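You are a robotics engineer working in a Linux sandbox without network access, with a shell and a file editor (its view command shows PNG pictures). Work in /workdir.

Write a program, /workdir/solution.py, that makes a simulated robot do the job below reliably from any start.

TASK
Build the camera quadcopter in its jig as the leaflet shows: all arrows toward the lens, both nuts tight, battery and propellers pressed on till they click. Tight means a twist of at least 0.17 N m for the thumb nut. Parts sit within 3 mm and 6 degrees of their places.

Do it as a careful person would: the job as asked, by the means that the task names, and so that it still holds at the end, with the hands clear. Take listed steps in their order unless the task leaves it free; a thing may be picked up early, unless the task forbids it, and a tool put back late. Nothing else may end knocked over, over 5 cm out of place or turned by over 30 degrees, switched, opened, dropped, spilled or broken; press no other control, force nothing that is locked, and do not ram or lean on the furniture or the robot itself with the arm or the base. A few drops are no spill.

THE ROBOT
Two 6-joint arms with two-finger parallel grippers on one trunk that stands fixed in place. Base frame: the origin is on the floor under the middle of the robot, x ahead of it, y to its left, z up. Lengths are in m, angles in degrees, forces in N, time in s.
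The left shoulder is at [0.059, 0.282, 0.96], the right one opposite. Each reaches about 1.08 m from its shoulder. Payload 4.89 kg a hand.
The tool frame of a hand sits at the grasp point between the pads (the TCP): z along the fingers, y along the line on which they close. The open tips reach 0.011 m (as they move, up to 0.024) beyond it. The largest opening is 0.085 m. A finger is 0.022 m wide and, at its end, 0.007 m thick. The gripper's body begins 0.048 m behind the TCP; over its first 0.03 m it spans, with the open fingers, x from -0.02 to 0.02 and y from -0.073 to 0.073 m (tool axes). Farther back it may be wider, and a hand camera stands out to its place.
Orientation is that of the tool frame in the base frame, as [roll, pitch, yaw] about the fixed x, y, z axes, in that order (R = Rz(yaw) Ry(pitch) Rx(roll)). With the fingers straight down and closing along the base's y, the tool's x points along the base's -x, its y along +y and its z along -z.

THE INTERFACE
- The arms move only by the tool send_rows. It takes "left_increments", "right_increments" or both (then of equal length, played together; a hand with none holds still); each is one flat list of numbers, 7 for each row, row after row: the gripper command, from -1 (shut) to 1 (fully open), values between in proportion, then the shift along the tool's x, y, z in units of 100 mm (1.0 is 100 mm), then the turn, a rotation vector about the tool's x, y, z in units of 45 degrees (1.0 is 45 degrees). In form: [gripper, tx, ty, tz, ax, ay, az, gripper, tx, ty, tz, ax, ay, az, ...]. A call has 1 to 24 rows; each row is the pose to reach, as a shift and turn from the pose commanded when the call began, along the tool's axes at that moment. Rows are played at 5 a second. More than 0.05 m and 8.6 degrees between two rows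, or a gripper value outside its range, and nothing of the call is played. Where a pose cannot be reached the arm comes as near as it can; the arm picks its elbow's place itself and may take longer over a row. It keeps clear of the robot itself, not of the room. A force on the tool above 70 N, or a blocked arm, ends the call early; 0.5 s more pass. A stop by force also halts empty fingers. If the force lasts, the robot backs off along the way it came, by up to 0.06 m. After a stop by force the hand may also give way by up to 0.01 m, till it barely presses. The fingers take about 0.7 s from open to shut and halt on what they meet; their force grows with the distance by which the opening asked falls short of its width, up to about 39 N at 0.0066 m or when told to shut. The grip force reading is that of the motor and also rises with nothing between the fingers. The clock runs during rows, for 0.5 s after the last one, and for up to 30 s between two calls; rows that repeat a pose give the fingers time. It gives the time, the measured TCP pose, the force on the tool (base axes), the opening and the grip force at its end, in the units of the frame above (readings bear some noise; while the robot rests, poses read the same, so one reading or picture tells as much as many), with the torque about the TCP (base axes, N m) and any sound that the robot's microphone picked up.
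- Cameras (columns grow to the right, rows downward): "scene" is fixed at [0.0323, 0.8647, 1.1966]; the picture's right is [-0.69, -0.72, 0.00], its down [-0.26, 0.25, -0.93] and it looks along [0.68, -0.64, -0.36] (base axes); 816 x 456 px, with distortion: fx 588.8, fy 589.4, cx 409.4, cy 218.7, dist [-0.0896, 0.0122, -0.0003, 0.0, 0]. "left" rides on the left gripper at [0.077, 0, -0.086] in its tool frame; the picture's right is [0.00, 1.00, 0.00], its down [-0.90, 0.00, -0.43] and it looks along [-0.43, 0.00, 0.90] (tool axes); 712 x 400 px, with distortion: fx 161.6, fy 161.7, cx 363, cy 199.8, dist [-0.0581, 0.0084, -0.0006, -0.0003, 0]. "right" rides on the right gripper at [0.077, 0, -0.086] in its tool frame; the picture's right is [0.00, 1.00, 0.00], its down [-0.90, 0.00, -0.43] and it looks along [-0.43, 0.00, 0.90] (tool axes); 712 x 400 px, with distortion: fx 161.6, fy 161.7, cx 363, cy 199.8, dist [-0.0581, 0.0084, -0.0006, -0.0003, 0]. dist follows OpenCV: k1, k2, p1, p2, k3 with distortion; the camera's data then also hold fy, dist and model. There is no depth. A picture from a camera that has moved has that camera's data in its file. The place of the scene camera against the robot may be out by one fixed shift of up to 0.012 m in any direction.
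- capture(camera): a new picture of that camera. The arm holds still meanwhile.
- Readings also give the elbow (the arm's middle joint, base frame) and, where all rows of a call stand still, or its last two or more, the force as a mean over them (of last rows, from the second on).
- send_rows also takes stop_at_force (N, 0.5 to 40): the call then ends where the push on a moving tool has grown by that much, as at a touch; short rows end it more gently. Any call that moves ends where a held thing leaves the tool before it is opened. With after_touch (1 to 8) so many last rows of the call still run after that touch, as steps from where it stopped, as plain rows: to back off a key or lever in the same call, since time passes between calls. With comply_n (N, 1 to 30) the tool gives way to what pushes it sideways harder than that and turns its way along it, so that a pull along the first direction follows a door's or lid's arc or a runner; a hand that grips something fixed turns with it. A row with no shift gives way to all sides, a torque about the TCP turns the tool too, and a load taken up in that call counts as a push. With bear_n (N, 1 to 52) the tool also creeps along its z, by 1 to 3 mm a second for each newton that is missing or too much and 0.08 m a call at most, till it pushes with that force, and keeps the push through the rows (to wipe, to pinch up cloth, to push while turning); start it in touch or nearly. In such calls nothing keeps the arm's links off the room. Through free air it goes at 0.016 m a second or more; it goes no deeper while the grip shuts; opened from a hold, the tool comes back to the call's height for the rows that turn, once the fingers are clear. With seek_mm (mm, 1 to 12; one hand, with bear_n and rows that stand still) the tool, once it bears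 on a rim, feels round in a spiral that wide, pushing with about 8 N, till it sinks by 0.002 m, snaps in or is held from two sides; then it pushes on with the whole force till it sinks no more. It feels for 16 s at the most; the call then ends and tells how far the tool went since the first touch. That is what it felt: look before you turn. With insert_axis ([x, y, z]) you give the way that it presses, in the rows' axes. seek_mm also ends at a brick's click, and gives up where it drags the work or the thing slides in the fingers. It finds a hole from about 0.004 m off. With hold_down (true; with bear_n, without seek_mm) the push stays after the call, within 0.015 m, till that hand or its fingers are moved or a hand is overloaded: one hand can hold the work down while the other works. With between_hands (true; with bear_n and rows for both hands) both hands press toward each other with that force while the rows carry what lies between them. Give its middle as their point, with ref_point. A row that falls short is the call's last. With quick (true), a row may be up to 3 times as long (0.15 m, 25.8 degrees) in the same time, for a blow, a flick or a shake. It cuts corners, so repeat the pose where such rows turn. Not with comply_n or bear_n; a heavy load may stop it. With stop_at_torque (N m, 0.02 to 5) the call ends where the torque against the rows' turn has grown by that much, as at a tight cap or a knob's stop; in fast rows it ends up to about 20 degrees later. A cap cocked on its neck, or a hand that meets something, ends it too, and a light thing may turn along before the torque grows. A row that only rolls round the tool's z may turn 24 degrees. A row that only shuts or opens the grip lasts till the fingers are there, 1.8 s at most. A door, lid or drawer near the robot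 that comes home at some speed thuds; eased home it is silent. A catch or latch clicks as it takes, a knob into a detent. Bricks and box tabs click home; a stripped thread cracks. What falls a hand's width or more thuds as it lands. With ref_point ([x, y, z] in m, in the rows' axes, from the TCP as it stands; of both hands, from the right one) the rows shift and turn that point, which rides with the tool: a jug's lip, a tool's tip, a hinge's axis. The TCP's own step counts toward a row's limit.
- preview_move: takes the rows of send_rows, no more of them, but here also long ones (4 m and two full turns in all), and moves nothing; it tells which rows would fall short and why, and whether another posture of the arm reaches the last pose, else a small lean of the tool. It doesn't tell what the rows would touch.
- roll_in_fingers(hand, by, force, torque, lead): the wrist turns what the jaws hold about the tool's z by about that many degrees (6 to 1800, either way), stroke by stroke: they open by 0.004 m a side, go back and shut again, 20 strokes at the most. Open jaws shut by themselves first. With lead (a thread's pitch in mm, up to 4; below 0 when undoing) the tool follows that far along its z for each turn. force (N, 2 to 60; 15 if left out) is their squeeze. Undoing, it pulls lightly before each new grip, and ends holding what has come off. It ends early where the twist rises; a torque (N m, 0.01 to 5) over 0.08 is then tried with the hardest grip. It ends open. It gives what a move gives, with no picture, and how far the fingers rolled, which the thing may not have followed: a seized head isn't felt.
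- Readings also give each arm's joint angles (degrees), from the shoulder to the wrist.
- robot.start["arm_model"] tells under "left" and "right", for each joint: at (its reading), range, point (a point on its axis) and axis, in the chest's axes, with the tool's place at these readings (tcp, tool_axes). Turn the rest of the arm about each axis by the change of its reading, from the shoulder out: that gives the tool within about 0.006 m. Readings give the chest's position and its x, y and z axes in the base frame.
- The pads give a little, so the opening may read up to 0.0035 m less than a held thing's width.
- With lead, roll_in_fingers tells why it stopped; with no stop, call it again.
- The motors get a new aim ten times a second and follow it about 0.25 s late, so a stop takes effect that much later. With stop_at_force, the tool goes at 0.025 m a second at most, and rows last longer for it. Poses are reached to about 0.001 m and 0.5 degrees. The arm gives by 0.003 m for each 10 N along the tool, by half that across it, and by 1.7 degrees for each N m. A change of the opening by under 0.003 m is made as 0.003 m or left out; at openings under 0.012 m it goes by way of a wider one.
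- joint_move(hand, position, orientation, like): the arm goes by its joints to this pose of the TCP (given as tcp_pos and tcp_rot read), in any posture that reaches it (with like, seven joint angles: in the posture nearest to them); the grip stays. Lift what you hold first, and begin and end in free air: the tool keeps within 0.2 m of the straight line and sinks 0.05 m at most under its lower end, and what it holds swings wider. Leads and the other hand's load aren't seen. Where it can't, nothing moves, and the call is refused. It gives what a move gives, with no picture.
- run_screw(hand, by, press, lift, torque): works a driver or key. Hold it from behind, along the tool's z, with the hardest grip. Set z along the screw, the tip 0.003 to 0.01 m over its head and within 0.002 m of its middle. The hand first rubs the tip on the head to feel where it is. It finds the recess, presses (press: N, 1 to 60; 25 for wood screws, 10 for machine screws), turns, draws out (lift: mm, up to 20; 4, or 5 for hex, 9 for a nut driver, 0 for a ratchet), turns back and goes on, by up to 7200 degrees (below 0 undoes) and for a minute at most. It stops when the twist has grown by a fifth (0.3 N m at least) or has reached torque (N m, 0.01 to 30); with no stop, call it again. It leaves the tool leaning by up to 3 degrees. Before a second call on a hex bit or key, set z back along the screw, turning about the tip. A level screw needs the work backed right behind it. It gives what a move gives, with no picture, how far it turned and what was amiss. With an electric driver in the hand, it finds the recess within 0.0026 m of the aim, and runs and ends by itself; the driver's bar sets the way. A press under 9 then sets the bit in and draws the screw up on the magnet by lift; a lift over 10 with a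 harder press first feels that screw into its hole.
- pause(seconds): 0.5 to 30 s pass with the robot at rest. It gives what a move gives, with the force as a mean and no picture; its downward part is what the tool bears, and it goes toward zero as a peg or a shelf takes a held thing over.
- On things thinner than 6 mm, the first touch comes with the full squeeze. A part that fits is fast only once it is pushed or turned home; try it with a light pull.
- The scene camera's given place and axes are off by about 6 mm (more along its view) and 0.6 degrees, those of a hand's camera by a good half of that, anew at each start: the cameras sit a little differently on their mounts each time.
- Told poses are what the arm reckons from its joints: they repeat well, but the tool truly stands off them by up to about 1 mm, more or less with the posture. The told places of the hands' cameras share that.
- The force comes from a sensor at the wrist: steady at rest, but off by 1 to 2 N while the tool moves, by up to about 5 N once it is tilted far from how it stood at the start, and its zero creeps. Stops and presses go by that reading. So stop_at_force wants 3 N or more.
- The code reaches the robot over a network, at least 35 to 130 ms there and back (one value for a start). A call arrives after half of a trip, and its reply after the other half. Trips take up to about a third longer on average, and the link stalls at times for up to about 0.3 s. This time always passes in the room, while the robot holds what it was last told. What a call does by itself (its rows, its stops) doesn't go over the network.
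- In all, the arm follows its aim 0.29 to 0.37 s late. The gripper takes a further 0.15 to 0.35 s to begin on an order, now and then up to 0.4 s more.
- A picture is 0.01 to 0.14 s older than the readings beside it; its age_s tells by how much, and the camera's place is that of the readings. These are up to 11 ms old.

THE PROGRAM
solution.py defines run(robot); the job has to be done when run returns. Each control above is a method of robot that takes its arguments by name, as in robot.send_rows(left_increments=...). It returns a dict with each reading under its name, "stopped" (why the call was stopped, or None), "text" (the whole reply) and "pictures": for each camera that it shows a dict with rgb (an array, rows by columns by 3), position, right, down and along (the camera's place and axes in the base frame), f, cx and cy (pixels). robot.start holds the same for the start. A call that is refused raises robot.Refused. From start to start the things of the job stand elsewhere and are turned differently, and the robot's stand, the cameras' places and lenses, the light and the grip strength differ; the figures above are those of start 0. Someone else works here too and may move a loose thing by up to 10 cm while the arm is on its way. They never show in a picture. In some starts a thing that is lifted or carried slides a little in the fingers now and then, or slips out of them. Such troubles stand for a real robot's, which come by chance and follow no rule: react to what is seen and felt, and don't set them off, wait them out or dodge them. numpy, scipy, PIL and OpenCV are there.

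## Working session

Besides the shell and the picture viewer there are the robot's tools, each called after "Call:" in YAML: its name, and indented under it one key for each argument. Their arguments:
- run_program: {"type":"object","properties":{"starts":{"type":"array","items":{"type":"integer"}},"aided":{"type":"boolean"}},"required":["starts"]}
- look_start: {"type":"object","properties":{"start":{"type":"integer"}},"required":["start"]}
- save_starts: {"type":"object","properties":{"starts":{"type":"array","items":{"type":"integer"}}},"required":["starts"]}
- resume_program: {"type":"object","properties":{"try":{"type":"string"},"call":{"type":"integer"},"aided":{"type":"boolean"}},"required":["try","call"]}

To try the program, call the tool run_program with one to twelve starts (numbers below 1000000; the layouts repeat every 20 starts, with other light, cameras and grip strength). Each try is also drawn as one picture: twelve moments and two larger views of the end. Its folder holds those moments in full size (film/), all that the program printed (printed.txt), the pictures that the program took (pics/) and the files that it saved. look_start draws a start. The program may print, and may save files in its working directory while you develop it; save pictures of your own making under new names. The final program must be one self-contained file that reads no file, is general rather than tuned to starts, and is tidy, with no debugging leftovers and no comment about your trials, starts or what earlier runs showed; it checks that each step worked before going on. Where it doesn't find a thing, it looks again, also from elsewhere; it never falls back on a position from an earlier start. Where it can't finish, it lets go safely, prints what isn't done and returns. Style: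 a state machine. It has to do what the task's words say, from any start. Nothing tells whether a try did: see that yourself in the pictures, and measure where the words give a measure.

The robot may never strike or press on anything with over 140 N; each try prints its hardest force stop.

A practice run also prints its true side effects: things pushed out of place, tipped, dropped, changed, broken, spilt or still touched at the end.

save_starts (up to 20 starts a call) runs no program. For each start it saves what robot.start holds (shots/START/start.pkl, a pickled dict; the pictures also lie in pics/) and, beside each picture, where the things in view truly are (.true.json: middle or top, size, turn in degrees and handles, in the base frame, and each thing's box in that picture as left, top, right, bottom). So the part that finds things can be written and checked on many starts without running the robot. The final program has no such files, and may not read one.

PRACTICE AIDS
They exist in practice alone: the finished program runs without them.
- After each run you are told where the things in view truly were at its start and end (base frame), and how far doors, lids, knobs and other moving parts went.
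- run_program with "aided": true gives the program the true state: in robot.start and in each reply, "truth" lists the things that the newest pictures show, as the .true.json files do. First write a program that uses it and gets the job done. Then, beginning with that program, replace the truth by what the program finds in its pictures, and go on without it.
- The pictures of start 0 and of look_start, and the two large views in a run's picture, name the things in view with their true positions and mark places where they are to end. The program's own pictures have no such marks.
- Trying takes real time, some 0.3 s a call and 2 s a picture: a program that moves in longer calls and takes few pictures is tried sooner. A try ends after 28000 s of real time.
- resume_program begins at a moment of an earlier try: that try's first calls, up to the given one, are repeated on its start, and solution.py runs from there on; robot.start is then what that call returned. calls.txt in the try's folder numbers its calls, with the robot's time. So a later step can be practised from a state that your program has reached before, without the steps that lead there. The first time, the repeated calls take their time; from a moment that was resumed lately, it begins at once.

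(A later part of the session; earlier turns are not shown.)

View /tmp/g0.png

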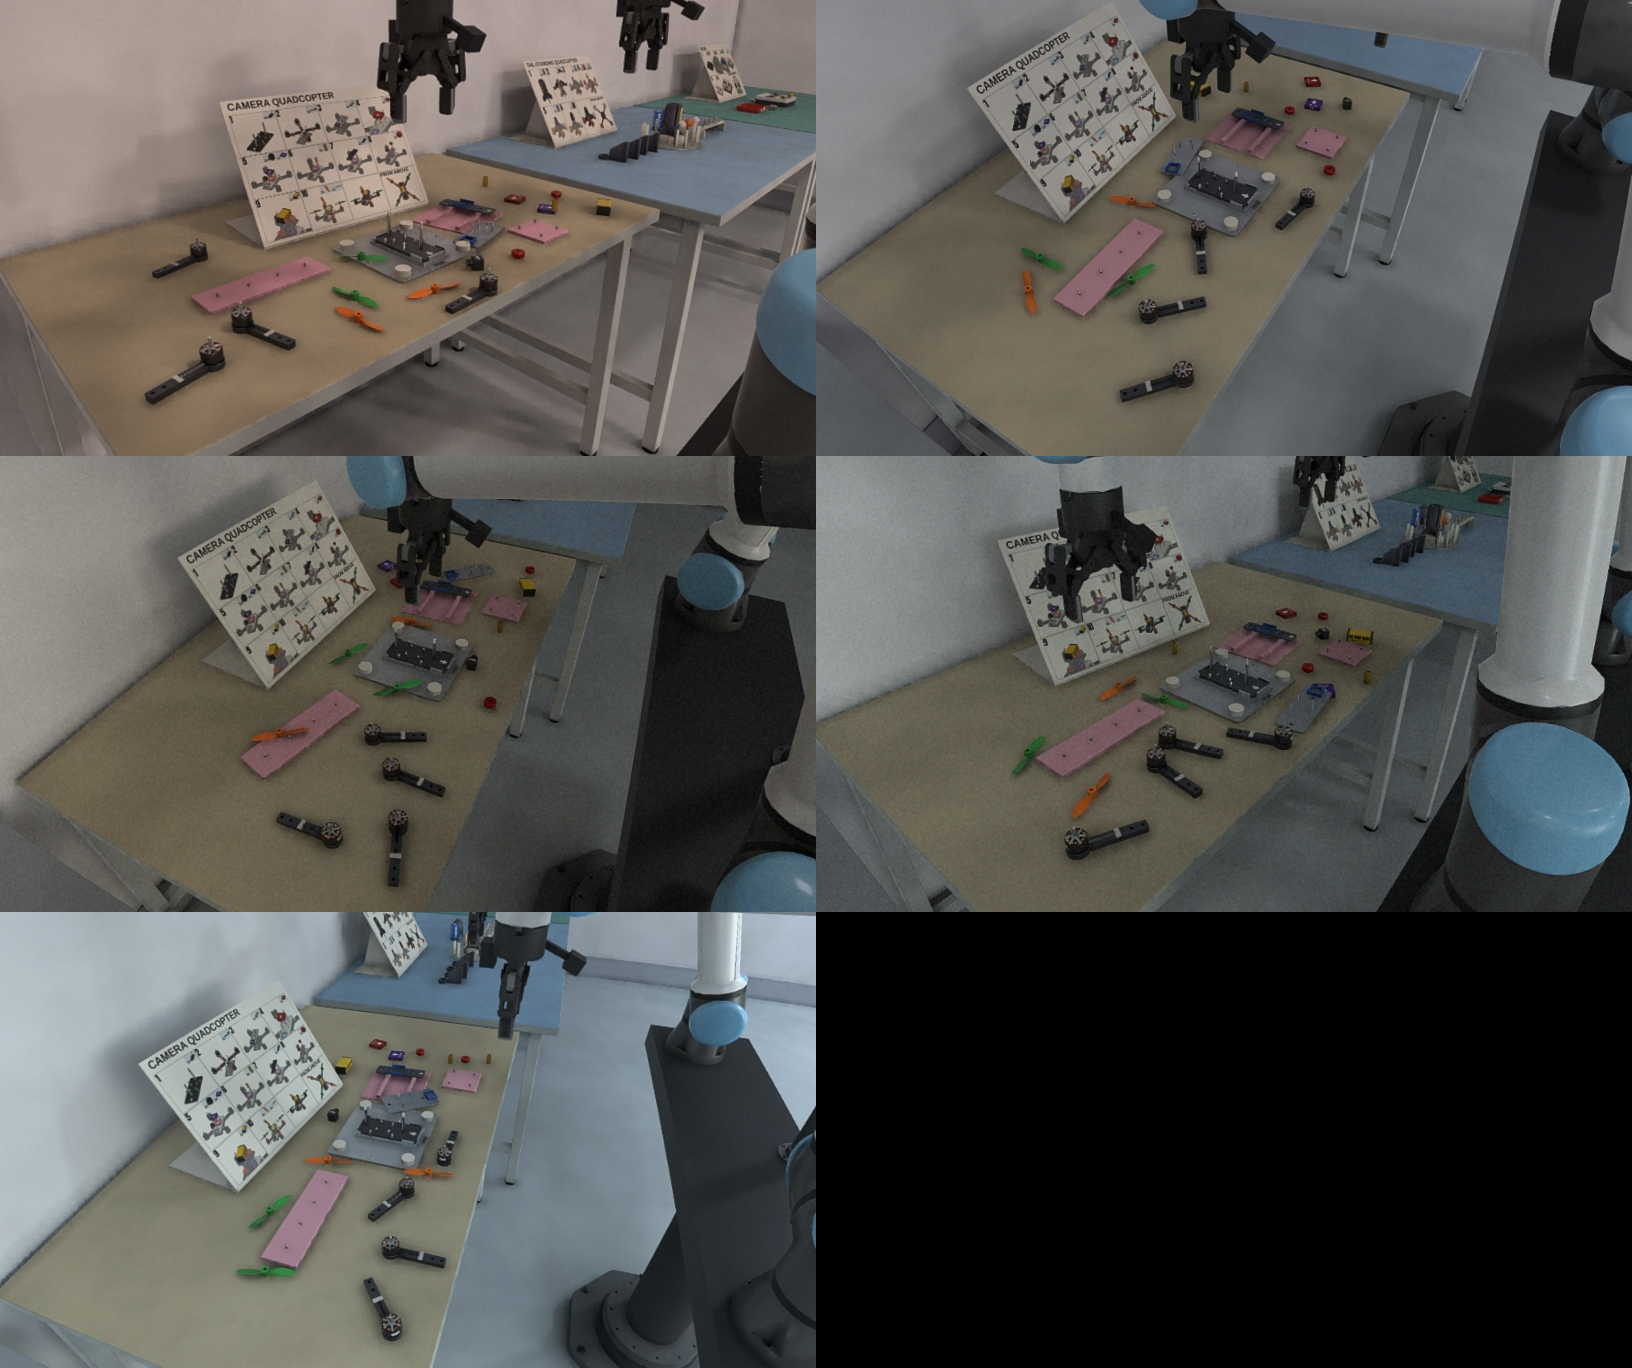

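```bash
cd /workdir; python3 -c "
import json,glob
import numpy as np
P={}
for s in range(20):
    T={}
    for c in ['scene','left','right']:
        for t in json.load(open(f'shots/{s}/pics/000_{c}.true.json'))['things']:
            T[(t['name'],tuple(t['centre']))]=t
    print('---',s,len(T), sorted(set(k[0] for k in T)-{'motor arm','clamp plate','speed controller','flight controller','flight camera','spacer sleeve','top deck','green propeller','orange propeller','thumb nut'}))
    for k,t in sorted(T.items()):
        P.setdefault(t['name'],[]).append(t['centre'])
        if t['tilt']>0 or (abs(t['foot_top_z'][0]-0.74)>0.0015 and t['name']!='top deck'):
            print('  %-18s'%t['name'],t['centre'],t['yaw'],t['tilt'],t['foot_top_z'])
for k,v in P.items(): print(k,np.min(v,0),np.max(v,0))
import pickle
for s in range(20):
    d=pickle.load(open(f'shots/{s}/start.pkl','rb'))
    print(s,d['left_tcp_pos'],d['left_tcp_rot'],d['right_tcp_pos'],d['right_tcp_rot'],d['chest position'],[ (round(d['pictures'][c]['f']),d['pictures'][c]['rgb'].shape[:2]) for c in ['left','right','scene']])
"
```

```text
--- 0 16 []
  clamp plate        [0.726, -0.008, 0.757] -165.0 1 [0.744, 0.771]
  green propeller    [0.799, 0.241, 0.752] -143.0 0 [0.746, 0.759]
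  spacer sleeve      [0.7, -0.238, 0.762] -23.0 0 [0.749, 0.775]
--- 1 16 []
  clamp plate        [0.857, -0.008, 0.756] -167.0 5 [0.74, 0.772]
--- 2 16 []
  green propeller    [0.62, 0.054, 0.752] 40.0 17 [0.734, 0.769]
  orange propeller   [0.761, 0.254, 0.754] 37.0 0 [0.748, 0.761]
--- 3 16 []
  clamp plate        [0.462, 0.09, 0.757] 7.0 4 [0.74, 0.774]
--- 4 16 []
  clamp plate        [0.757, -0.026, 0.763] -49.0 12 [0.74, 0.785]
  orange propeller   [0.652, 0.198, 0.747] 10.0 2 [0.739, 0.755]
--- 5 16 []
  clamp plate        [0.861, -0.064, 0.765] -43.0 0 [0.753, 0.777]
  green propeller    [0.793, 0.324, 0.754] -161.0 13 [0.736, 0.772]
--- 6 16 []
  orange propeller   [0.716, 0.186, 0.748] 167.0 7 [0.736, 0.759]
  spacer sleeve      [0.763, -0.177, 0.757] -117.0 0 [0.744, 0.77]
  thumb nut          [0.67, -0.495, 0.751] 13.0 44 [0.734, 0.768]
--- 7 16 []
  clamp plate        [0.853, -0.405, 0.758] -125.0 5 [0.74, 0.776]
  green propeller    [0.843, 0.165, 0.747] -92.0 96 [0.739, 0.756]
  spacer sleeve      [0.644, -0.263, 0.761] 86.0 0 [0.748, 0.774]
  spacer sleeve      [0.804, -0.068, 0.759] -117.0 0 [0.746, 0.772]
--- 8 16 []
  green propeller    [0.817, 0.303, 0.753] 173.0 12 [0.736, 0.77]
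  green propeller    [0.82, 0.464, 0.754] -20.0 0 [0.748, 0.761]
--- 9 16 []
  green propeller    [0.743, 0.03, 0.748] -121.0 14 [0.737, 0.759]
  orange propeller   [0.592, 0.026, 0.752] 31.0 0 [0.746, 0.759]
  spacer sleeve      [0.69, -0.212, 0.757] 31.0 0 [0.744, 0.77]
  thumb nut          [0.552, -0.292, 0.751] -27.0 43 [0.735, 0.766]
--- 10 16 []
  green propeller    [0.797, 0.349, 0.749] 10.0 17 [0.736, 0.761]
  orange propeller   [0.689, 0.209, 0.748] -164.0 14 [0.737, 0.759]
  orange propeller   [0.727, -0.024, 0.749] 107.0 7 [0.739, 0.76]
  spacer sleeve      [0.561, -0.35, 0.762] 22.0 0 [0.749, 0.775]
--- 11 16 []
  green propeller    [0.81, 0.243, 0.754] -49.0 0 [0.748, 0.761]
  orange propeller   [0.8, 0.06, 0.748] 129.0 12 [0.736, 0.759]
  spacer sleeve      [0.765, -0.158, 0.75] -47.0 72 [0.738, 0.762]
  thumb nut          [0.616, -0.349, 0.755] 118.0 0 [0.748, 0.762]
--- 12 16 []
  clamp plate        [0.713, -0.161, 0.762] -93.0 8 [0.74, 0.783]
  green propeller    [0.738, 0.399, 0.747] 65.0 96 [0.739, 0.756]
  orange propeller   [0.788, 0.245, 0.754] -140.0 0 [0.748, 0.761]
--- 13 16 []
  clamp plate        [0.789, -0.215, 0.763] 123.0 15 [0.74, 0.787]
  orange propeller   [0.837, 0.195, 0.754] 139.0 0 [0.748, 0.761]
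--- 14 16 []
  clamp plate        [0.822, -0.126, 0.762] 73.0 3 [0.746, 0.778]
--- 15 16 []
  clamp plate        [0.714, -0.31, 0.76] -100.0 7 [0.74, 0.781]
  green propeller    [0.693, 0.355, 0.755] -26.0 1 [0.748, 0.762]
  green propeller    [0.701, 0.183, 0.754] 134.0 0 [0.748, 0.761]
  orange propeller   [0.568, 0.166, 0.747] 7.0 96 [0.739, 0.756]
  thumb nut          [0.648, -0.026, 0.753] -130.0 0 [0.746, 0.76]
--- 16 16 []
  clamp plate        [0.845, -0.03, 0.757] -172.0 7 [0.74, 0.773]
  green propeller    [0.744, 0.088, 0.752] -137.0 0 [0.746, 0.759]
  orange propeller   [0.697, -0.106, 0.752] 112.0 11 [0.736, 0.768]
  orange propeller   [0.721, 0.264, 0.754] -125.0 25 [0.734, 0.774]
--- 17 16 []
  clamp plate        [0.753, 0.039, 0.756] 14.0 5 [0.74, 0.772]
  green propeller    [0.661, 0.422, 0.754] 153.0 0 [0.748, 0.761]
  orange propeller   [0.68, 0.209, 0.748] 37.0 17 [0.737, 0.76]
--- 18 16 []
  clamp plate        [0.908, -0.402, 0.757] 92.0 4 [0.74, 0.774]
--- 19 16 []
  green propeller    [0.853, 0.434, 0.754] 86.0 0 [0.748, 0.761]
  orange propeller   [0.833, 0.209, 0.748] 41.0 17 [0.737, 0.76]
  spacer sleeve      [0.804, 0.001, 0.759] 139.0 0 [0.746, 0.772]
clamp plate [ 0.462 -0.498  0.752] [0.908 0.09  0.765]
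flight camera [ 0.51  -0.393  0.751] [0.93  0.195 0.751]
flight controller [ 0.466 -0.494  0.744] [0.984 0.01  0.744]
green propeller [ 0.552 -0.052  0.746] [1.002 0.534 0.755]
motor arm [0.466 0.006 0.762] [1.061 0.632 0.762]
orange propeller [ 0.467 -0.168  0.746] [0.986 0.57  0.754]
spacer sleeve [ 0.416 -0.502  0.75 ] [0.969 0.068 0.762]
speed controller [ 0.522 -0.474  0.744] [0.999 0.09  0.744]
thumb nut [ 0.44  -0.495  0.747] [0.866 0.146 0.755]
top deck [ 0.666 -0.34   0.758] [ 0.907 -0.102  0.758]
0 [0.6047, 0.2804, 1.0476] [-180.0, 0.1, -180.0] [0.5224, -0.2029, 1.0853] [-180.0, 0.0, -180.0] [0.0, -0.0, 0.9601] [(162, (400, 712)), (162, (400, 712)), (589, (456, 816))]
1 [0.6543, 0.1912, 1.0584] [-180.0, 0.0, 180.0] [0.5126, -0.2255, 1.0313] [180.0, 0.1, -179.9] [0.0, -0.0001, 0.96] [(162, (400, 712)), (162, (400, 712)), (531, (456, 816))]
2 [0.5551, 0.0772, 1.0212] [180.0, 0.0, -180.0] [0.4917, -0.4192, 1.0843] [179.9, -0.1, 180.0] [-0.0001, -0.0, 0.96] [(162, (400, 712)), (162, (400, 712)), (496, (456, 816))]
3 [0.6084, 0.4067, 1.0179] [180.0, 0.0, 180.0] [0.5563, -0.0689, 1.0842] [179.9, 0.0, 179.9] [-0.0, -0.0001, 0.9601] [(162, (400, 712)), (162, (400, 712)), (540, (456, 816))]
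4 [0.5324, 0.1763, 1.0916] [180.0, 0.0, -180.0] [0.6851, -0.3937, 1.049] [-179.9, 0.0, 180.0] [-0.0001, 0.0002, 0.96] [(162, (400, 712)), (162, (400, 712)), (470, (456, 816))]
5 [0.665, 0.3061, 0.989] [180.0, 0.0, -180.0] [0.6456, -0.2868, 1.0913] [180.0, 0.0, 180.0] [-0.0001, 0.0, 0.96] [(162, (400, 712)), (162, (400, 712)), (389, (456, 816))]
6 [0.6203, 0.2191, 1.0629] [180.0, 0.0, 180.0] [0.5782, -0.2984, 1.0413] [179.9, 0.1, 179.9] [0.0001, 0.0002, 0.9601] [(162, (400, 712)), (162, (400, 712)), (589, (456, 816))]
7 [0.5889, 0.1264, 1.0681] [-180.0, 0.0, -180.0] [0.6009, -0.3927, 1.0252] [-179.9, 0.1, 180.0] [0.0, -0.0, 0.9599] [(162, (400, 712)), (162, (400, 712)), (567, (456, 816))]
8 [0.6338, 0.3475, 1.005] [180.0, 0.0, 180.0] [0.6179, -0.1515, 1.0907] [180.0, 0.0, -180.0] [0.0, 0.0, 0.9601] [(162, (400, 712)), (162, (400, 712)), (589, (456, 816))]
9 [0.6429, 0.0705, 1.017] [180.0, 0.0, 180.0] [0.5412, -0.4217, 1.0875] [-180.0, 0.0, 180.0] [-0.0, 0.0001, 0.96] [(162, (400, 712)), (162, (400, 712)), (589, (456, 816))]
10 [0.6507, 0.2363, 1.0206] [-180.0, 0.0, -180.0] [0.6322, -0.4062, 0.999] [179.9, -0.1, -180.0] [-0.0, 0.0, 0.9599] [(162, (400, 712)), (162, (400, 712)), (489, (456, 816))]
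11 [0.5576, 0.0526, 1.0357] [-180.0, -0.1, -180.0] [0.6096, -0.4223, 1.0006] [179.9, -0.1, -179.9] [0.0001, -0.0001, 0.9601] [(162, (400, 712)), (162, (400, 712)), (482, (456, 816))]
12 [0.6322, 0.2265, 0.9996] [-180.0, 0.0, -179.9] [0.5209, -0.2071, 1.004] [179.9, 0.0, 179.8] [-0.0002, -0.0, 0.9601] [(162, (400, 712)), (162, (400, 712)), (589, (456, 816))]
13 [0.6059, 0.2504, 1.0539] [-180.0, -0.1, 180.0] [0.5732, -0.3858, 0.9946] [-180.0, 0.0, -180.0] [0.0, 0.0002, 0.96] [(162, (400, 712)), (162, (400, 712)), (516, (456, 816))]
14 [0.6859, 0.3096, 1.0659] [180.0, -0.1, 180.0] [0.518, -0.2142, 0.9923] [180.0, 0.0, -180.0] [0.0001, -0.0001, 0.96] [(162, (400, 712)), (162, (400, 712)), (452, (456, 816))]
15 [0.6174, 0.3097, 1.0811] [-180.0, 0.0, -180.0] [0.5688, -0.2105, 1.0465] [-180.0, 0.0, -179.9] [0.0001, 0.0, 0.9599] [(162, (400, 712)), (162, (400, 712)), (560, (456, 816))]
16 [0.5269, 0.1908, 1.0797] [-180.0, 0.0, 180.0] [0.5332, -0.1727, 1.0476] [180.0, 0.0, -180.0] [0.0, 0.0001, 0.9599] [(162, (400, 712)), (162, (400, 712)), (489, (456, 816))]
17 [0.5762, 0.3768, 1.0786] [180.0, 0.0, 180.0] [0.5213, -0.2057, 1.017] [180.0, 0.0, -180.0] [0.0, -0.0001, 0.9601] [(162, (400, 712)), (162, (400, 712)), (477, (456, 816))]
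18 [0.6217, 0.3316, 1.0825] [180.0, -0.1, -179.9] [0.3985, -0.6034, 1.0184] [179.9, 0.1, -179.9] [-0.0, -0.0001, 0.9599] [(162, (400, 712)), (162, (400, 712)), (589, (456, 816))]
19 [0.5477, 0.2631, 1.0541] [-179.9, -0.1, 179.9] [0.6946, -0.2742, 1.0195] [180.0, 0.0, -180.0] [-0.0001, -0.0001, 0.9598] [(162, (400, 712)), (162, (400, 712)), (508, (456, 816))]
```

View /tmp/g1.png

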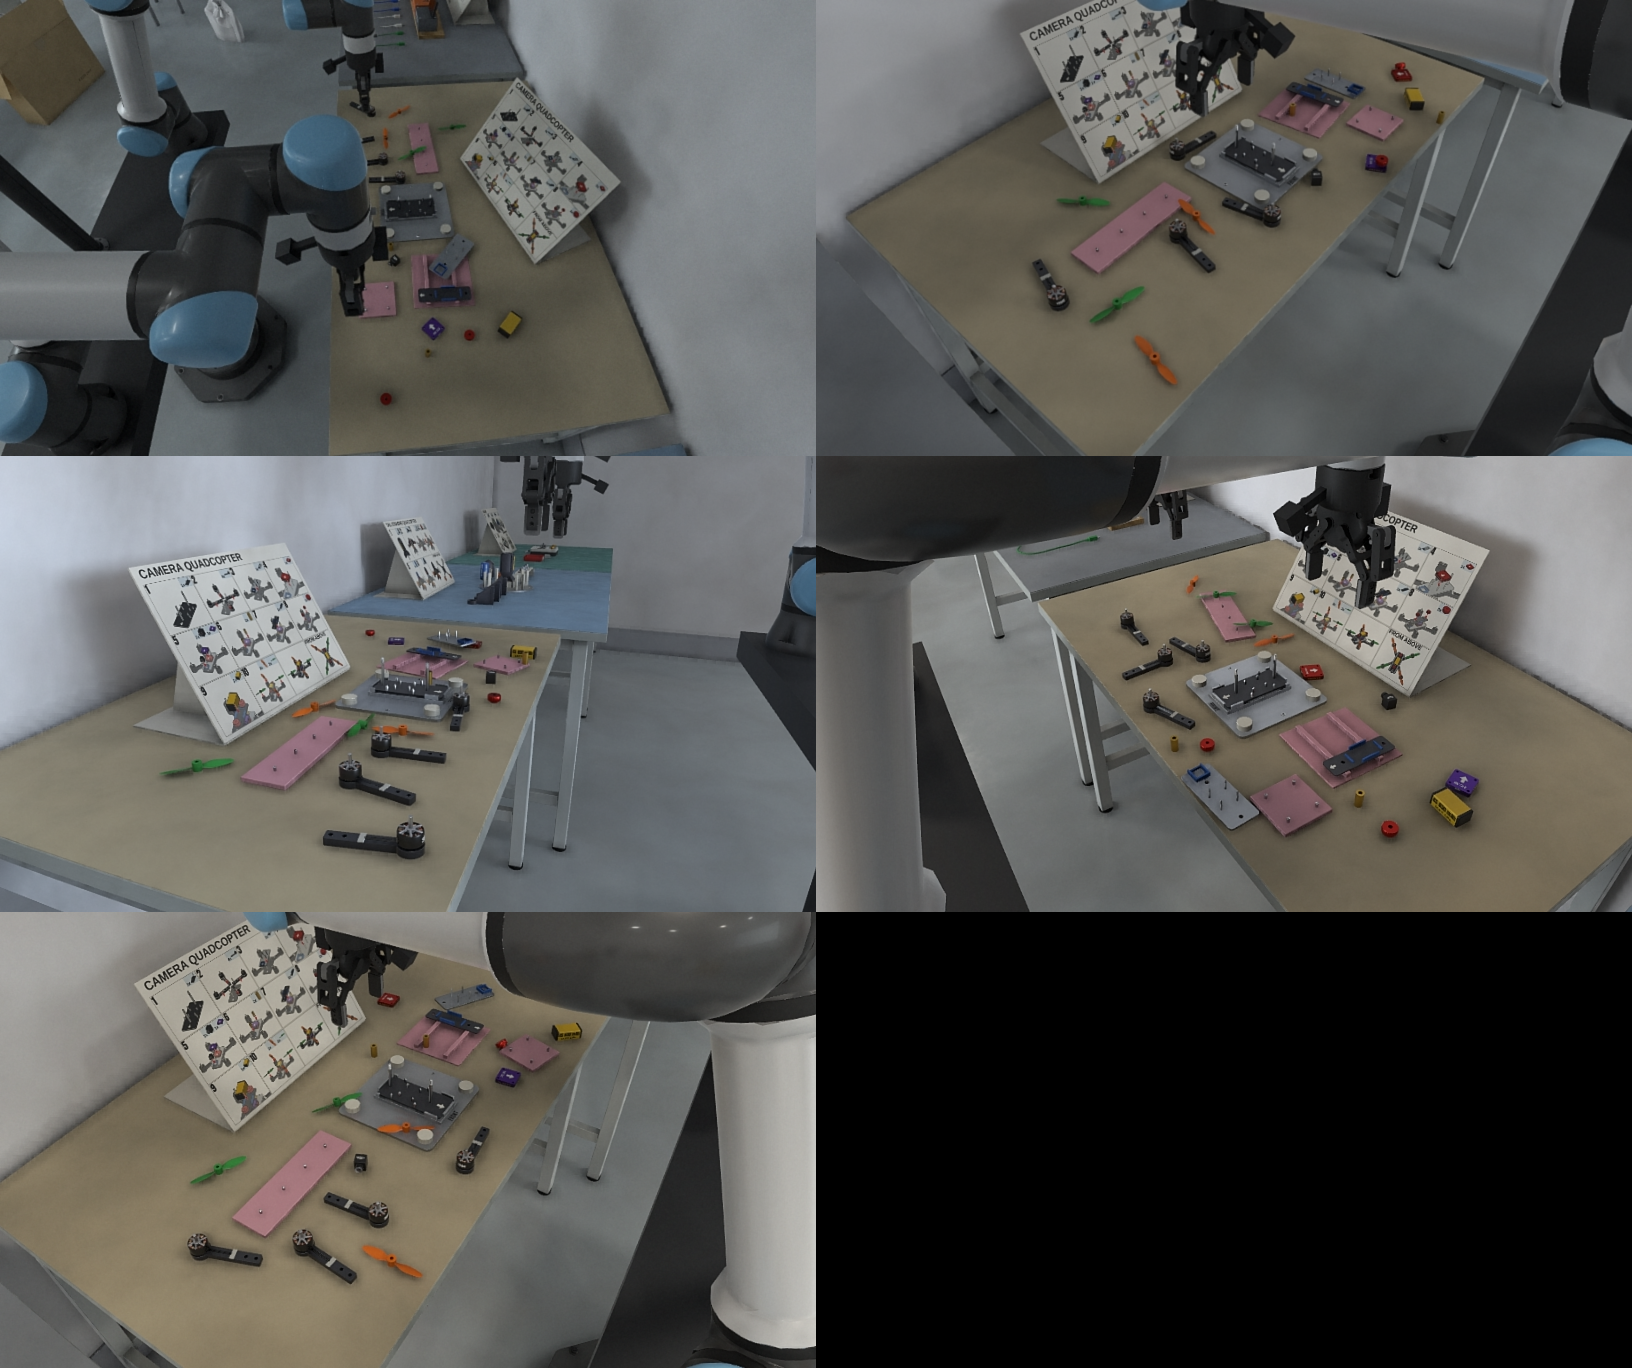

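```bash
mkdir -p /workdir/dev && cd /workdir && cat > dev/util.py <<'EOF'
import json, pickle, numpy as np, cv2
from PIL import Image
def loadpic(path):
    c=json.load(open(path.replace('.png','.json')))
    c['rgb']=np.array(Image.open(path).convert('RGB'))
    return c
def KD(c):
    return np.array([[c['f'],0,c['cx']],[0,c['fy'],c['cy']],[0,0,1.]]),np.array(c['dist'],float)
def RC(c): return np.array([c['right'],c['down'],c['along']],float).T, np.array(c['position'],float)
def onplane(c,px,z):
    K,D=KD(c);R,p=RC(c)
    u=cv2.undistortPointsIter(np.array(px,float).reshape(-1,1,2),K,D,None,None,(3,50,1e-9)).reshape(-1,2)
    d=np.c_[u,np.ones(len(u))]@R.T
    return p+d*((z-p[2])/d[:,2])[:,None]
def proj(c,P):
    K,D=KD(c);R,p=RC(c)
    q=(np.array(P,float).reshape(-1,3)-p)@R
    return cv2.projectPoints(q,np.zeros(3),np.zeros(3),K,D)[0].reshape(-1,2)
EOF
python3 -c "
import sys; sys.path.insert(0,'dev')
from util import *
c=loadpic('shots/0/pics/000_scene.png')
print(onplane(c,[(265,248),(428,205),(402,282),(333,250),(604,213),(556,199)],0.74))
print(onplane(c,[(403,268),(347,243),(406,223),(463,245)],0.756))
"
cat > solution.py <<'EOF'
import numpy as np, time, pickle
from scipy.spatial.transform import Rotation as Rot
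def rpy(R): return Rot.from_matrix(R).as_euler('xyz',degrees=True)
def mat(a): return Rot.from_euler('xyz',a,degrees=True).as_matrix()
DOWN=np.diag([-1.,1,-1])
def Rz(a): return Rot.from_euler('z',a,degrees=True).as_matrix()
def Ry(a): return Rot.from_euler('y',a,degrees=True).as_matrix()
class Arm:
    def __init__(s,robot,side):
        s.r=robot;s.side=side;s.g=1.0
        s.p=np.array(robot.start[side+'_tcp_pos']);s.R=mat(robot.start[side+'_tcp_rot'])
    def go(s,p,R,g=None,**kw):
        if g is not None: s.g=g
        p=np.array(p,float)
        rv=Rot.from_matrix(s.R.T@R).as_rotvec(); d=s.R.T@(p-s.p)
        n=int(max(1,np.ceil(np.linalg.norm(d)/0.04),np.ceil(np.degrees(np.linalg.norm(rv))/8)))
        assert n<=23
        rows=[]
        for i in list(range(1,n+1))+[n]:
            rows+=[s.g,*(d*i/n*10),*(np.degrees(rv)*i/n/45)]
        t=time.time()
        o=s.r.send_rows(**{s.side+'_increments':[float(x) for x in rows]},**kw)
        s.p=p;s.R=R
        print(s.side,'go',np.round(p,4),'->',o[s.side+'_tcp_pos'],o[s.side+'_tcp_rot'],o['stopped'],o['time'],list(o['pictures']),round(time.time()-t,2))
        return o
def run(robot):
    L=Arm(robot,'left');Rr=Arm(robot,'right')
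    o=L.go([0.72,0.25,0.95],DOWN); print(o['text']); print(o.keys())
    t=time.time();o=robot.capture(camera='left'); print(o['text'],o.keys(),time.time()-t)
    # leaflet
    for (y,z,x) in [(0.25,0.90,0.93),(0.13,0.90,0.95),(0.25,0.83,0.90),(0.13,0.83,0.92)]:
        L.go([x,y,z],Ry(-35)@DOWN); robot.capture(camera='left')
    L.go([0.77,0.12,0.90],DOWN); robot.capture(camera='left')
    L.go([0.80,0.12,0.84],DOWN); robot.capture(camera='left')
    L.go([0.77,0.12,0.84],Rz(90)@DOWN); robot.capture(camera='left')
    L.go([0.77,0.12,0.84],DOWN)
    L.go([0.77,0.12,0.84],Rz(-90)@DOWN); robot.capture(camera='left')
    L.go([0.65,0.35,0.95],DOWN)
    print(robot.preview_move(left_increments=[1,0,0,0,0,0,1.0])['text'])
EOF
```

```text
[[ 0.97337558  0.35209263  0.74      ]
 [ 0.92976406 -0.05070005  0.74      ]
 [ 0.68708499  0.25748701  0.74      ]
 [ 0.87527584  0.26207891  0.74      ]
 [ 0.61933554 -0.29973854  0.74      ]
 [ 0.74867182 -0.30306801  0.74      ]]
[[0.70143834 0.24165921 0.756     ]
 [0.85370267 0.24434279 0.756     ]
 [0.85214885 0.09235294 0.756     ]
 [0.69599492 0.09267399 0.756     ]]
```

```bash
cd /workdir && sed -i 's/0\.77,0\.12/0.776,0.168/g; s/0\.80,0\.12/0.80,0.168/' solution.py && sed -i 's/\[(0.25,0.90,0.93),(0.13,0.90,0.95),(0.25,0.83,0.90),(0.13,0.83,0.92)\]/[(0.27,0.92,1.0),(0.08,0.92,0.98),(0.08,0.84,0.94),(0.27,0.84,0.96)]/' solution.py
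```

```text
(no output)
```

Call:
run_program:
  starts: [0]
  aided: true

```text
start 0: the program ran to its end; ended at 29 s after 21 calls; force stops 0; side effects: none; picture: runs/002_start0/film.png
truly, at the start (base frame, m): motor arm middle [0.564, 0.206, 0.762], turned -89.0 degrees; motor arm middle [0.672, 0.632, 0.762], turned -78.0 degrees; motor arm middle [0.699, 0.506, 0.762], turned 14.0 degrees; motor arm middle [1.008, 0.491, 0.762], turned -77.0 degrees; clamp plate middle [0.726, -0.008, 0.757], turned -165.0 degrees; speed controller middle [0.817, -0.247, 0.744], turned -168.0 degrees; flight controller middle [0.724, -0.244, 0.744], turned -64.0 degrees; flight camera middle [0.638, 0.113, 0.751], turned 145.0 degrees; spacer sleeve middle [0.7, -0.238, 0.762], turned -23.0 degrees; spacer sleeve middle [0.94, -0.287, 0.753], turned -16.0 degrees; top deck middle [0.843, -0.102, 0.758], turned -78.0 degrees; green propeller middle [0.697, 0.338, 0.746], turned 8.0 degrees; orange propeller middle [0.625, 0.228, 0.746], turned -104.0 degrees; green propeller middle [0.799, 0.241, 0.752], turned -143.0 degrees; orange propeller middle [0.639, 0.378, 0.746], turned 2.0 degrees; thumb nut middle [0.614, 0.017, 0.747], turned -61.0 degrees
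truly, at the end (base frame, m): motor arm middle [0.564, 0.206, 0.762], turned -89.0 degrees; motor arm middle [0.672, 0.632, 0.762], turned -78.0 degrees; motor arm middle [0.699, 0.506, 0.762], turned 14.0 degrees; motor arm middle [1.008, 0.491, 0.762], turned -77.0 degrees; clamp plate middle [0.726, -0.008, 0.757], turned -165.0 degrees; speed controller middle [0.817, -0.247, 0.744], turned -168.0 degrees; flight controller middle [0.724, -0.244, 0.744], turned -64.0 degrees; flight camera middle [0.638, 0.113, 0.751], turned 145.0 degrees; spacer sleeve middle [0.7, -0.238, 0.762], turned -23.0 degrees; spacer sleeve middle [0.94, -0.287, 0.753], turned -16.0 degrees; top deck middle [0.843, -0.102, 0.758], turned -78.0 degrees; green propeller middle [0.697, 0.338, 0.746], turned 8.0 degrees; orange propeller middle [0.625, 0.228, 0.746], turned -104.0 degrees; green propeller middle [0.799, 0.241, 0.752], turned -143.0 degrees; orange propeller middle [0.639, 0.378, 0.746], turned 2.0 degrees; thumb nut middle [0.614, 0.017, 0.747], turned -61.0 degrees
left go [0.72 0.25 0.95] -> [0.7194, 0.25, 0.9497] [-180.0, 0.0, -180.0] None 1.8 [] 1.47
time: 1.8
left_tcp_pos: [0.7194, 0.25, 0.9497]
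left_tcp_rot: [-180.0, 0.0, -180.0]
left_contact_force: [-0.1, 0.1, 0.3]
left_moment: [-0.04, -0.02, 0.01]
left_width: 0.0853
left_gripper_force: 0.1
left_joint angles: [3.1, 28.4, 0.0, 82.8, 111.3, 90.0, 3.1]
left_elbow: [0.2621, 0.402, 1.3339]
right_tcp_pos: [0.5224, -0.203, 1.0853]
right_tcp_rot: [-180.0, 0.0, -180.0]
right_contact_force: [-0.4, 0.2, -0.6]
right_moment: [-0.01, -0.05, 0.0]
right_width: 0.0853
right_gripper_force: 0.0
right_joint angles: [9.9, 0.7, 0.0, 97.8, 98.5, 90.0, 9.9]
right_elbow: [0.0641, -0.412, 1.3851]
left joints allow a turn about the tool's z of: [170.0, -170.0]
chest position: [0.0, -0.0, 0.9601]
chest axes: [[1.0, -0.0001, 0.0001], [0.0001, 1.0, 0.0], [-0.0001, 0.0, 1.0]]
dict_keys(['stopped', 'text', 'time', 'left_tcp_pos', 'left_tcp_rot', 'left_contact_force', 'left_moment', 'left_width', 'left_gripper_force', 'left_joint angles', 'left_elbow', 'right_tcp_pos', 'right_tcp_rot', 'right_contact_force', 'right_moment', 'right_width', 'right_gripper_force', 'right_joint angles', 'right_elbow', "left joints allow a turn about the tool's z of", 'chest position', 'chest axes', 'truth', 'pictures'])
taken dict_keys(['stopped', 'text', 'taken', 'truth', 'pictures']) 0.9109909534454346
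left go [1.   0.27 0.92] -> [0.9997, 0.2705, 0.9194] [-179.8, 35.0, -179.7] None 4.5 [] 2.27
left go [0.98 0.08 0.92] -> [0.98, 0.0798, 0.9193] [-179.8, 35.0, -179.8] None 6.8 [] 1.41
left go [0.94 0.08 0.84] -> [0.9402, 0.0804, 0.8394] [-179.8, 35.0, -179.7] None 8.5 [] 0.77
left go [0.96 0.27 0.84] -> [0.9597, 0.2707, 0.8398] [-179.8, 35.0, -179.7] None 10.7 [] 0.94
left go [0.776 0.168 0.9  ] -> [0.7763, 0.1681, 0.8998] [179.9, -0.2, -179.9] None 13.0 [] 1.24
left go [0.8   0.168 0.84 ] -> [0.8004, 0.168, 0.8395] [179.9, -0.2, -179.9] None 14.6 [] 0.6
left go [0.776 0.168 0.84 ] -> [0.7759, 0.1683, 0.8398] [179.9, -0.2, -89.8] None 18.2 [] 1.87
left go [0.776 0.168 0.84 ] -> [0.776, 0.1682, 0.8401] [180.0, -0.2, 180.0] None 21.7 [] 1.83
left go [0.776 0.168 0.84 ] -> [0.7759, 0.168, 0.8395] [-179.9, -0.2, 90.0] None 25.1 [] 1.41
left go [0.65 0.35 0.95] -> [0.6499, 0.3504, 0.95] [180.0, 0.1, -179.9] None 28.7 [] 1.59
every row is in reach
```

```bash
cd /workdir; ls -R runs/002_start0; cat runs/002_start0/calls.txt | cut -c1-200; python3 -c "
from PIL import Image
import glob
fs=sorted(glob.glob('runs/002_start0/pics/*left.png'))
print(fs)
W=Image.new('RGB',(1600,1400))
for i,f in enumerate(fs[-8:-4]):
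    W.paste(Image.open(f).crop((156,0,556,350)).resize((800,700),Image.LANCZOS),((i%2)*800,(i//2)*700))
W.save('/tmp/a.png')
"
```

```text
runs/002_start0:
calls.txt
film
film.png
pics
printed.txt
solution.py

runs/002_start0/film:
00_0s.png
01_0s.png
02_7s.png
03_7s.png
04_13s.png
05_13s.png
06_18s.png
07_18s.png
08_25s.png
09_25s.png
10_29s.png
11_29s.png

runs/002_start0/pics:
000_left.json
000_left.png
000_right.json
000_right.png
000_scene.json
000_scene.png
002_left.json
002_left.png
004_left.json
004_left.png
007_left.json
007_left.png
009_left.json
009_left.png
011_left.json
011_left.png
014_left.json
014_left.png
016_left.json
016_left.png
019_left.json
019_left.png
023_left.json
023_left.png
1 1.8 s send_rows
2 1.9 s capture
3 4.5 s send_rows
4 4.7 s capture
5 6.8 s send_rows
6 7.0 s capture
7 8.5 s send_rows
8 8.7 s capture
9 10.7 s send_rows
10 10.8 s capture
11 13.0 s send_rows
12 13.2 s capture
13 14.6 s send_rows
14 14.8 s capture
15 18.2 s send_rows
16 18.3 s capture
17 21.7 s send_rows
18 25.1 s send_rows
19 25.3 s capture
20 28.7 s send_rows
21 28.8 s preview_move
['runs/002_start0/pics/000_left.png', 'runs/002_start0/pics/002_left.png', 'runs/002_start0/pics/004_left.png', 'runs/002_start0/pics/007_left.png', 'runs/002_start0/pics/009_left.png', 'runs/002_start0/pics/011_left.png', 'runs/002_start0/pics/014_left.png', 'runs/002_start0/pics/016_left.png', 'runs/002_start0/pics/019_left.png', 'runs/002_start0/pics/023_left.png']
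```

View /tmp/a.png

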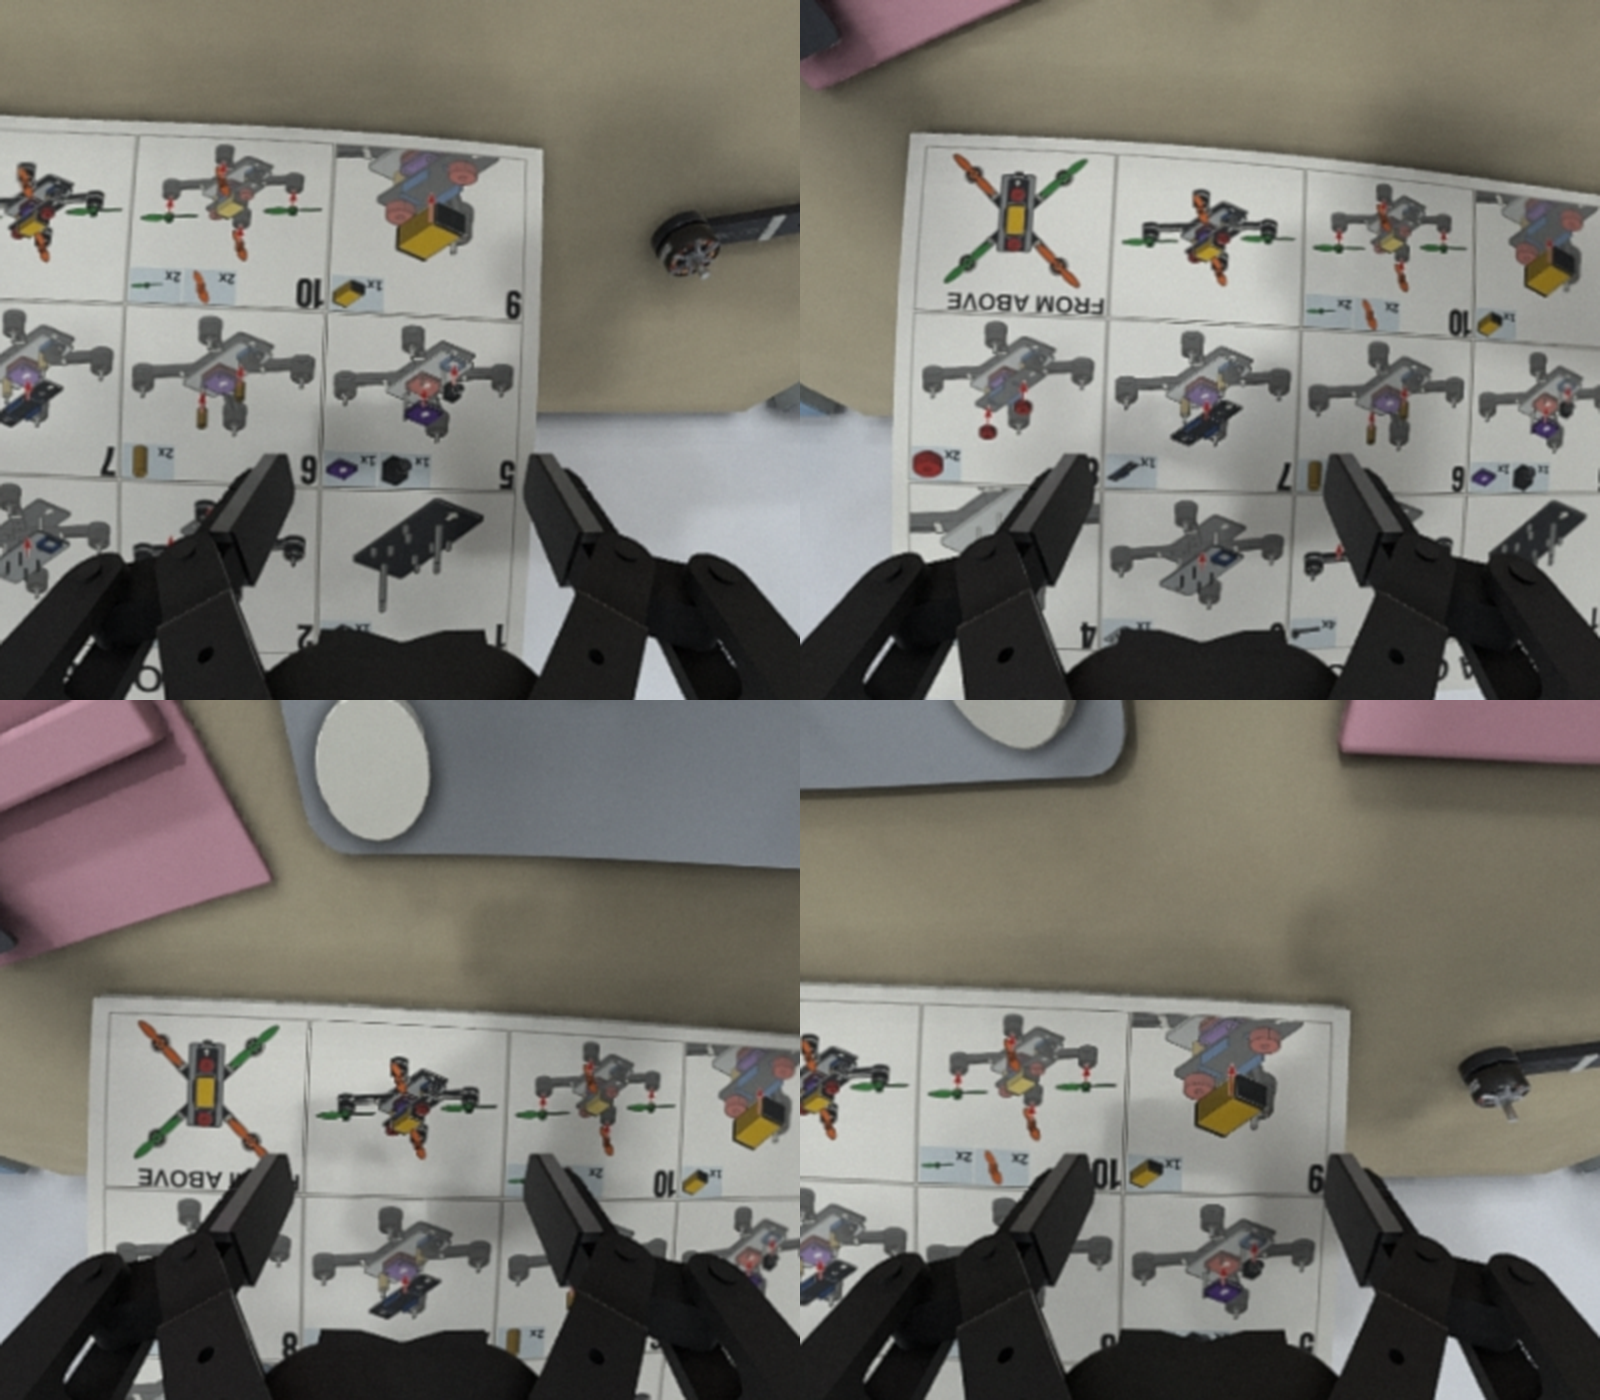

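```bash
cd /workdir; python3 -c "
from PIL import Image
d='runs/002_start0/pics/'
W=Image.new('RGB',(1750,1300))
W.paste(Image.open(d+'009_left.png').crop((200,145,550,275)).rotate(180).resize((1750,650),Image.LANCZOS),(0,650))
W.paste(Image.open(d+'007_left.png').crop((200,145,550,275)).rotate(180).resize((1750,650),Image.LANCZOS),(0,0))
W.save('/tmp/a.png')
W=Image.new('RGB',(1800,1400))
for i,f in enumerate(['014','016','019','023']):
    W.paste(Image.open(d+f+'_left.png').crop((213,40,513,273)).resize((900,700),Image.LANCZOS),((i%2)*900,(i//2)*700))
W.save('/tmp/b.png')
"
```

```text
(no output)
```

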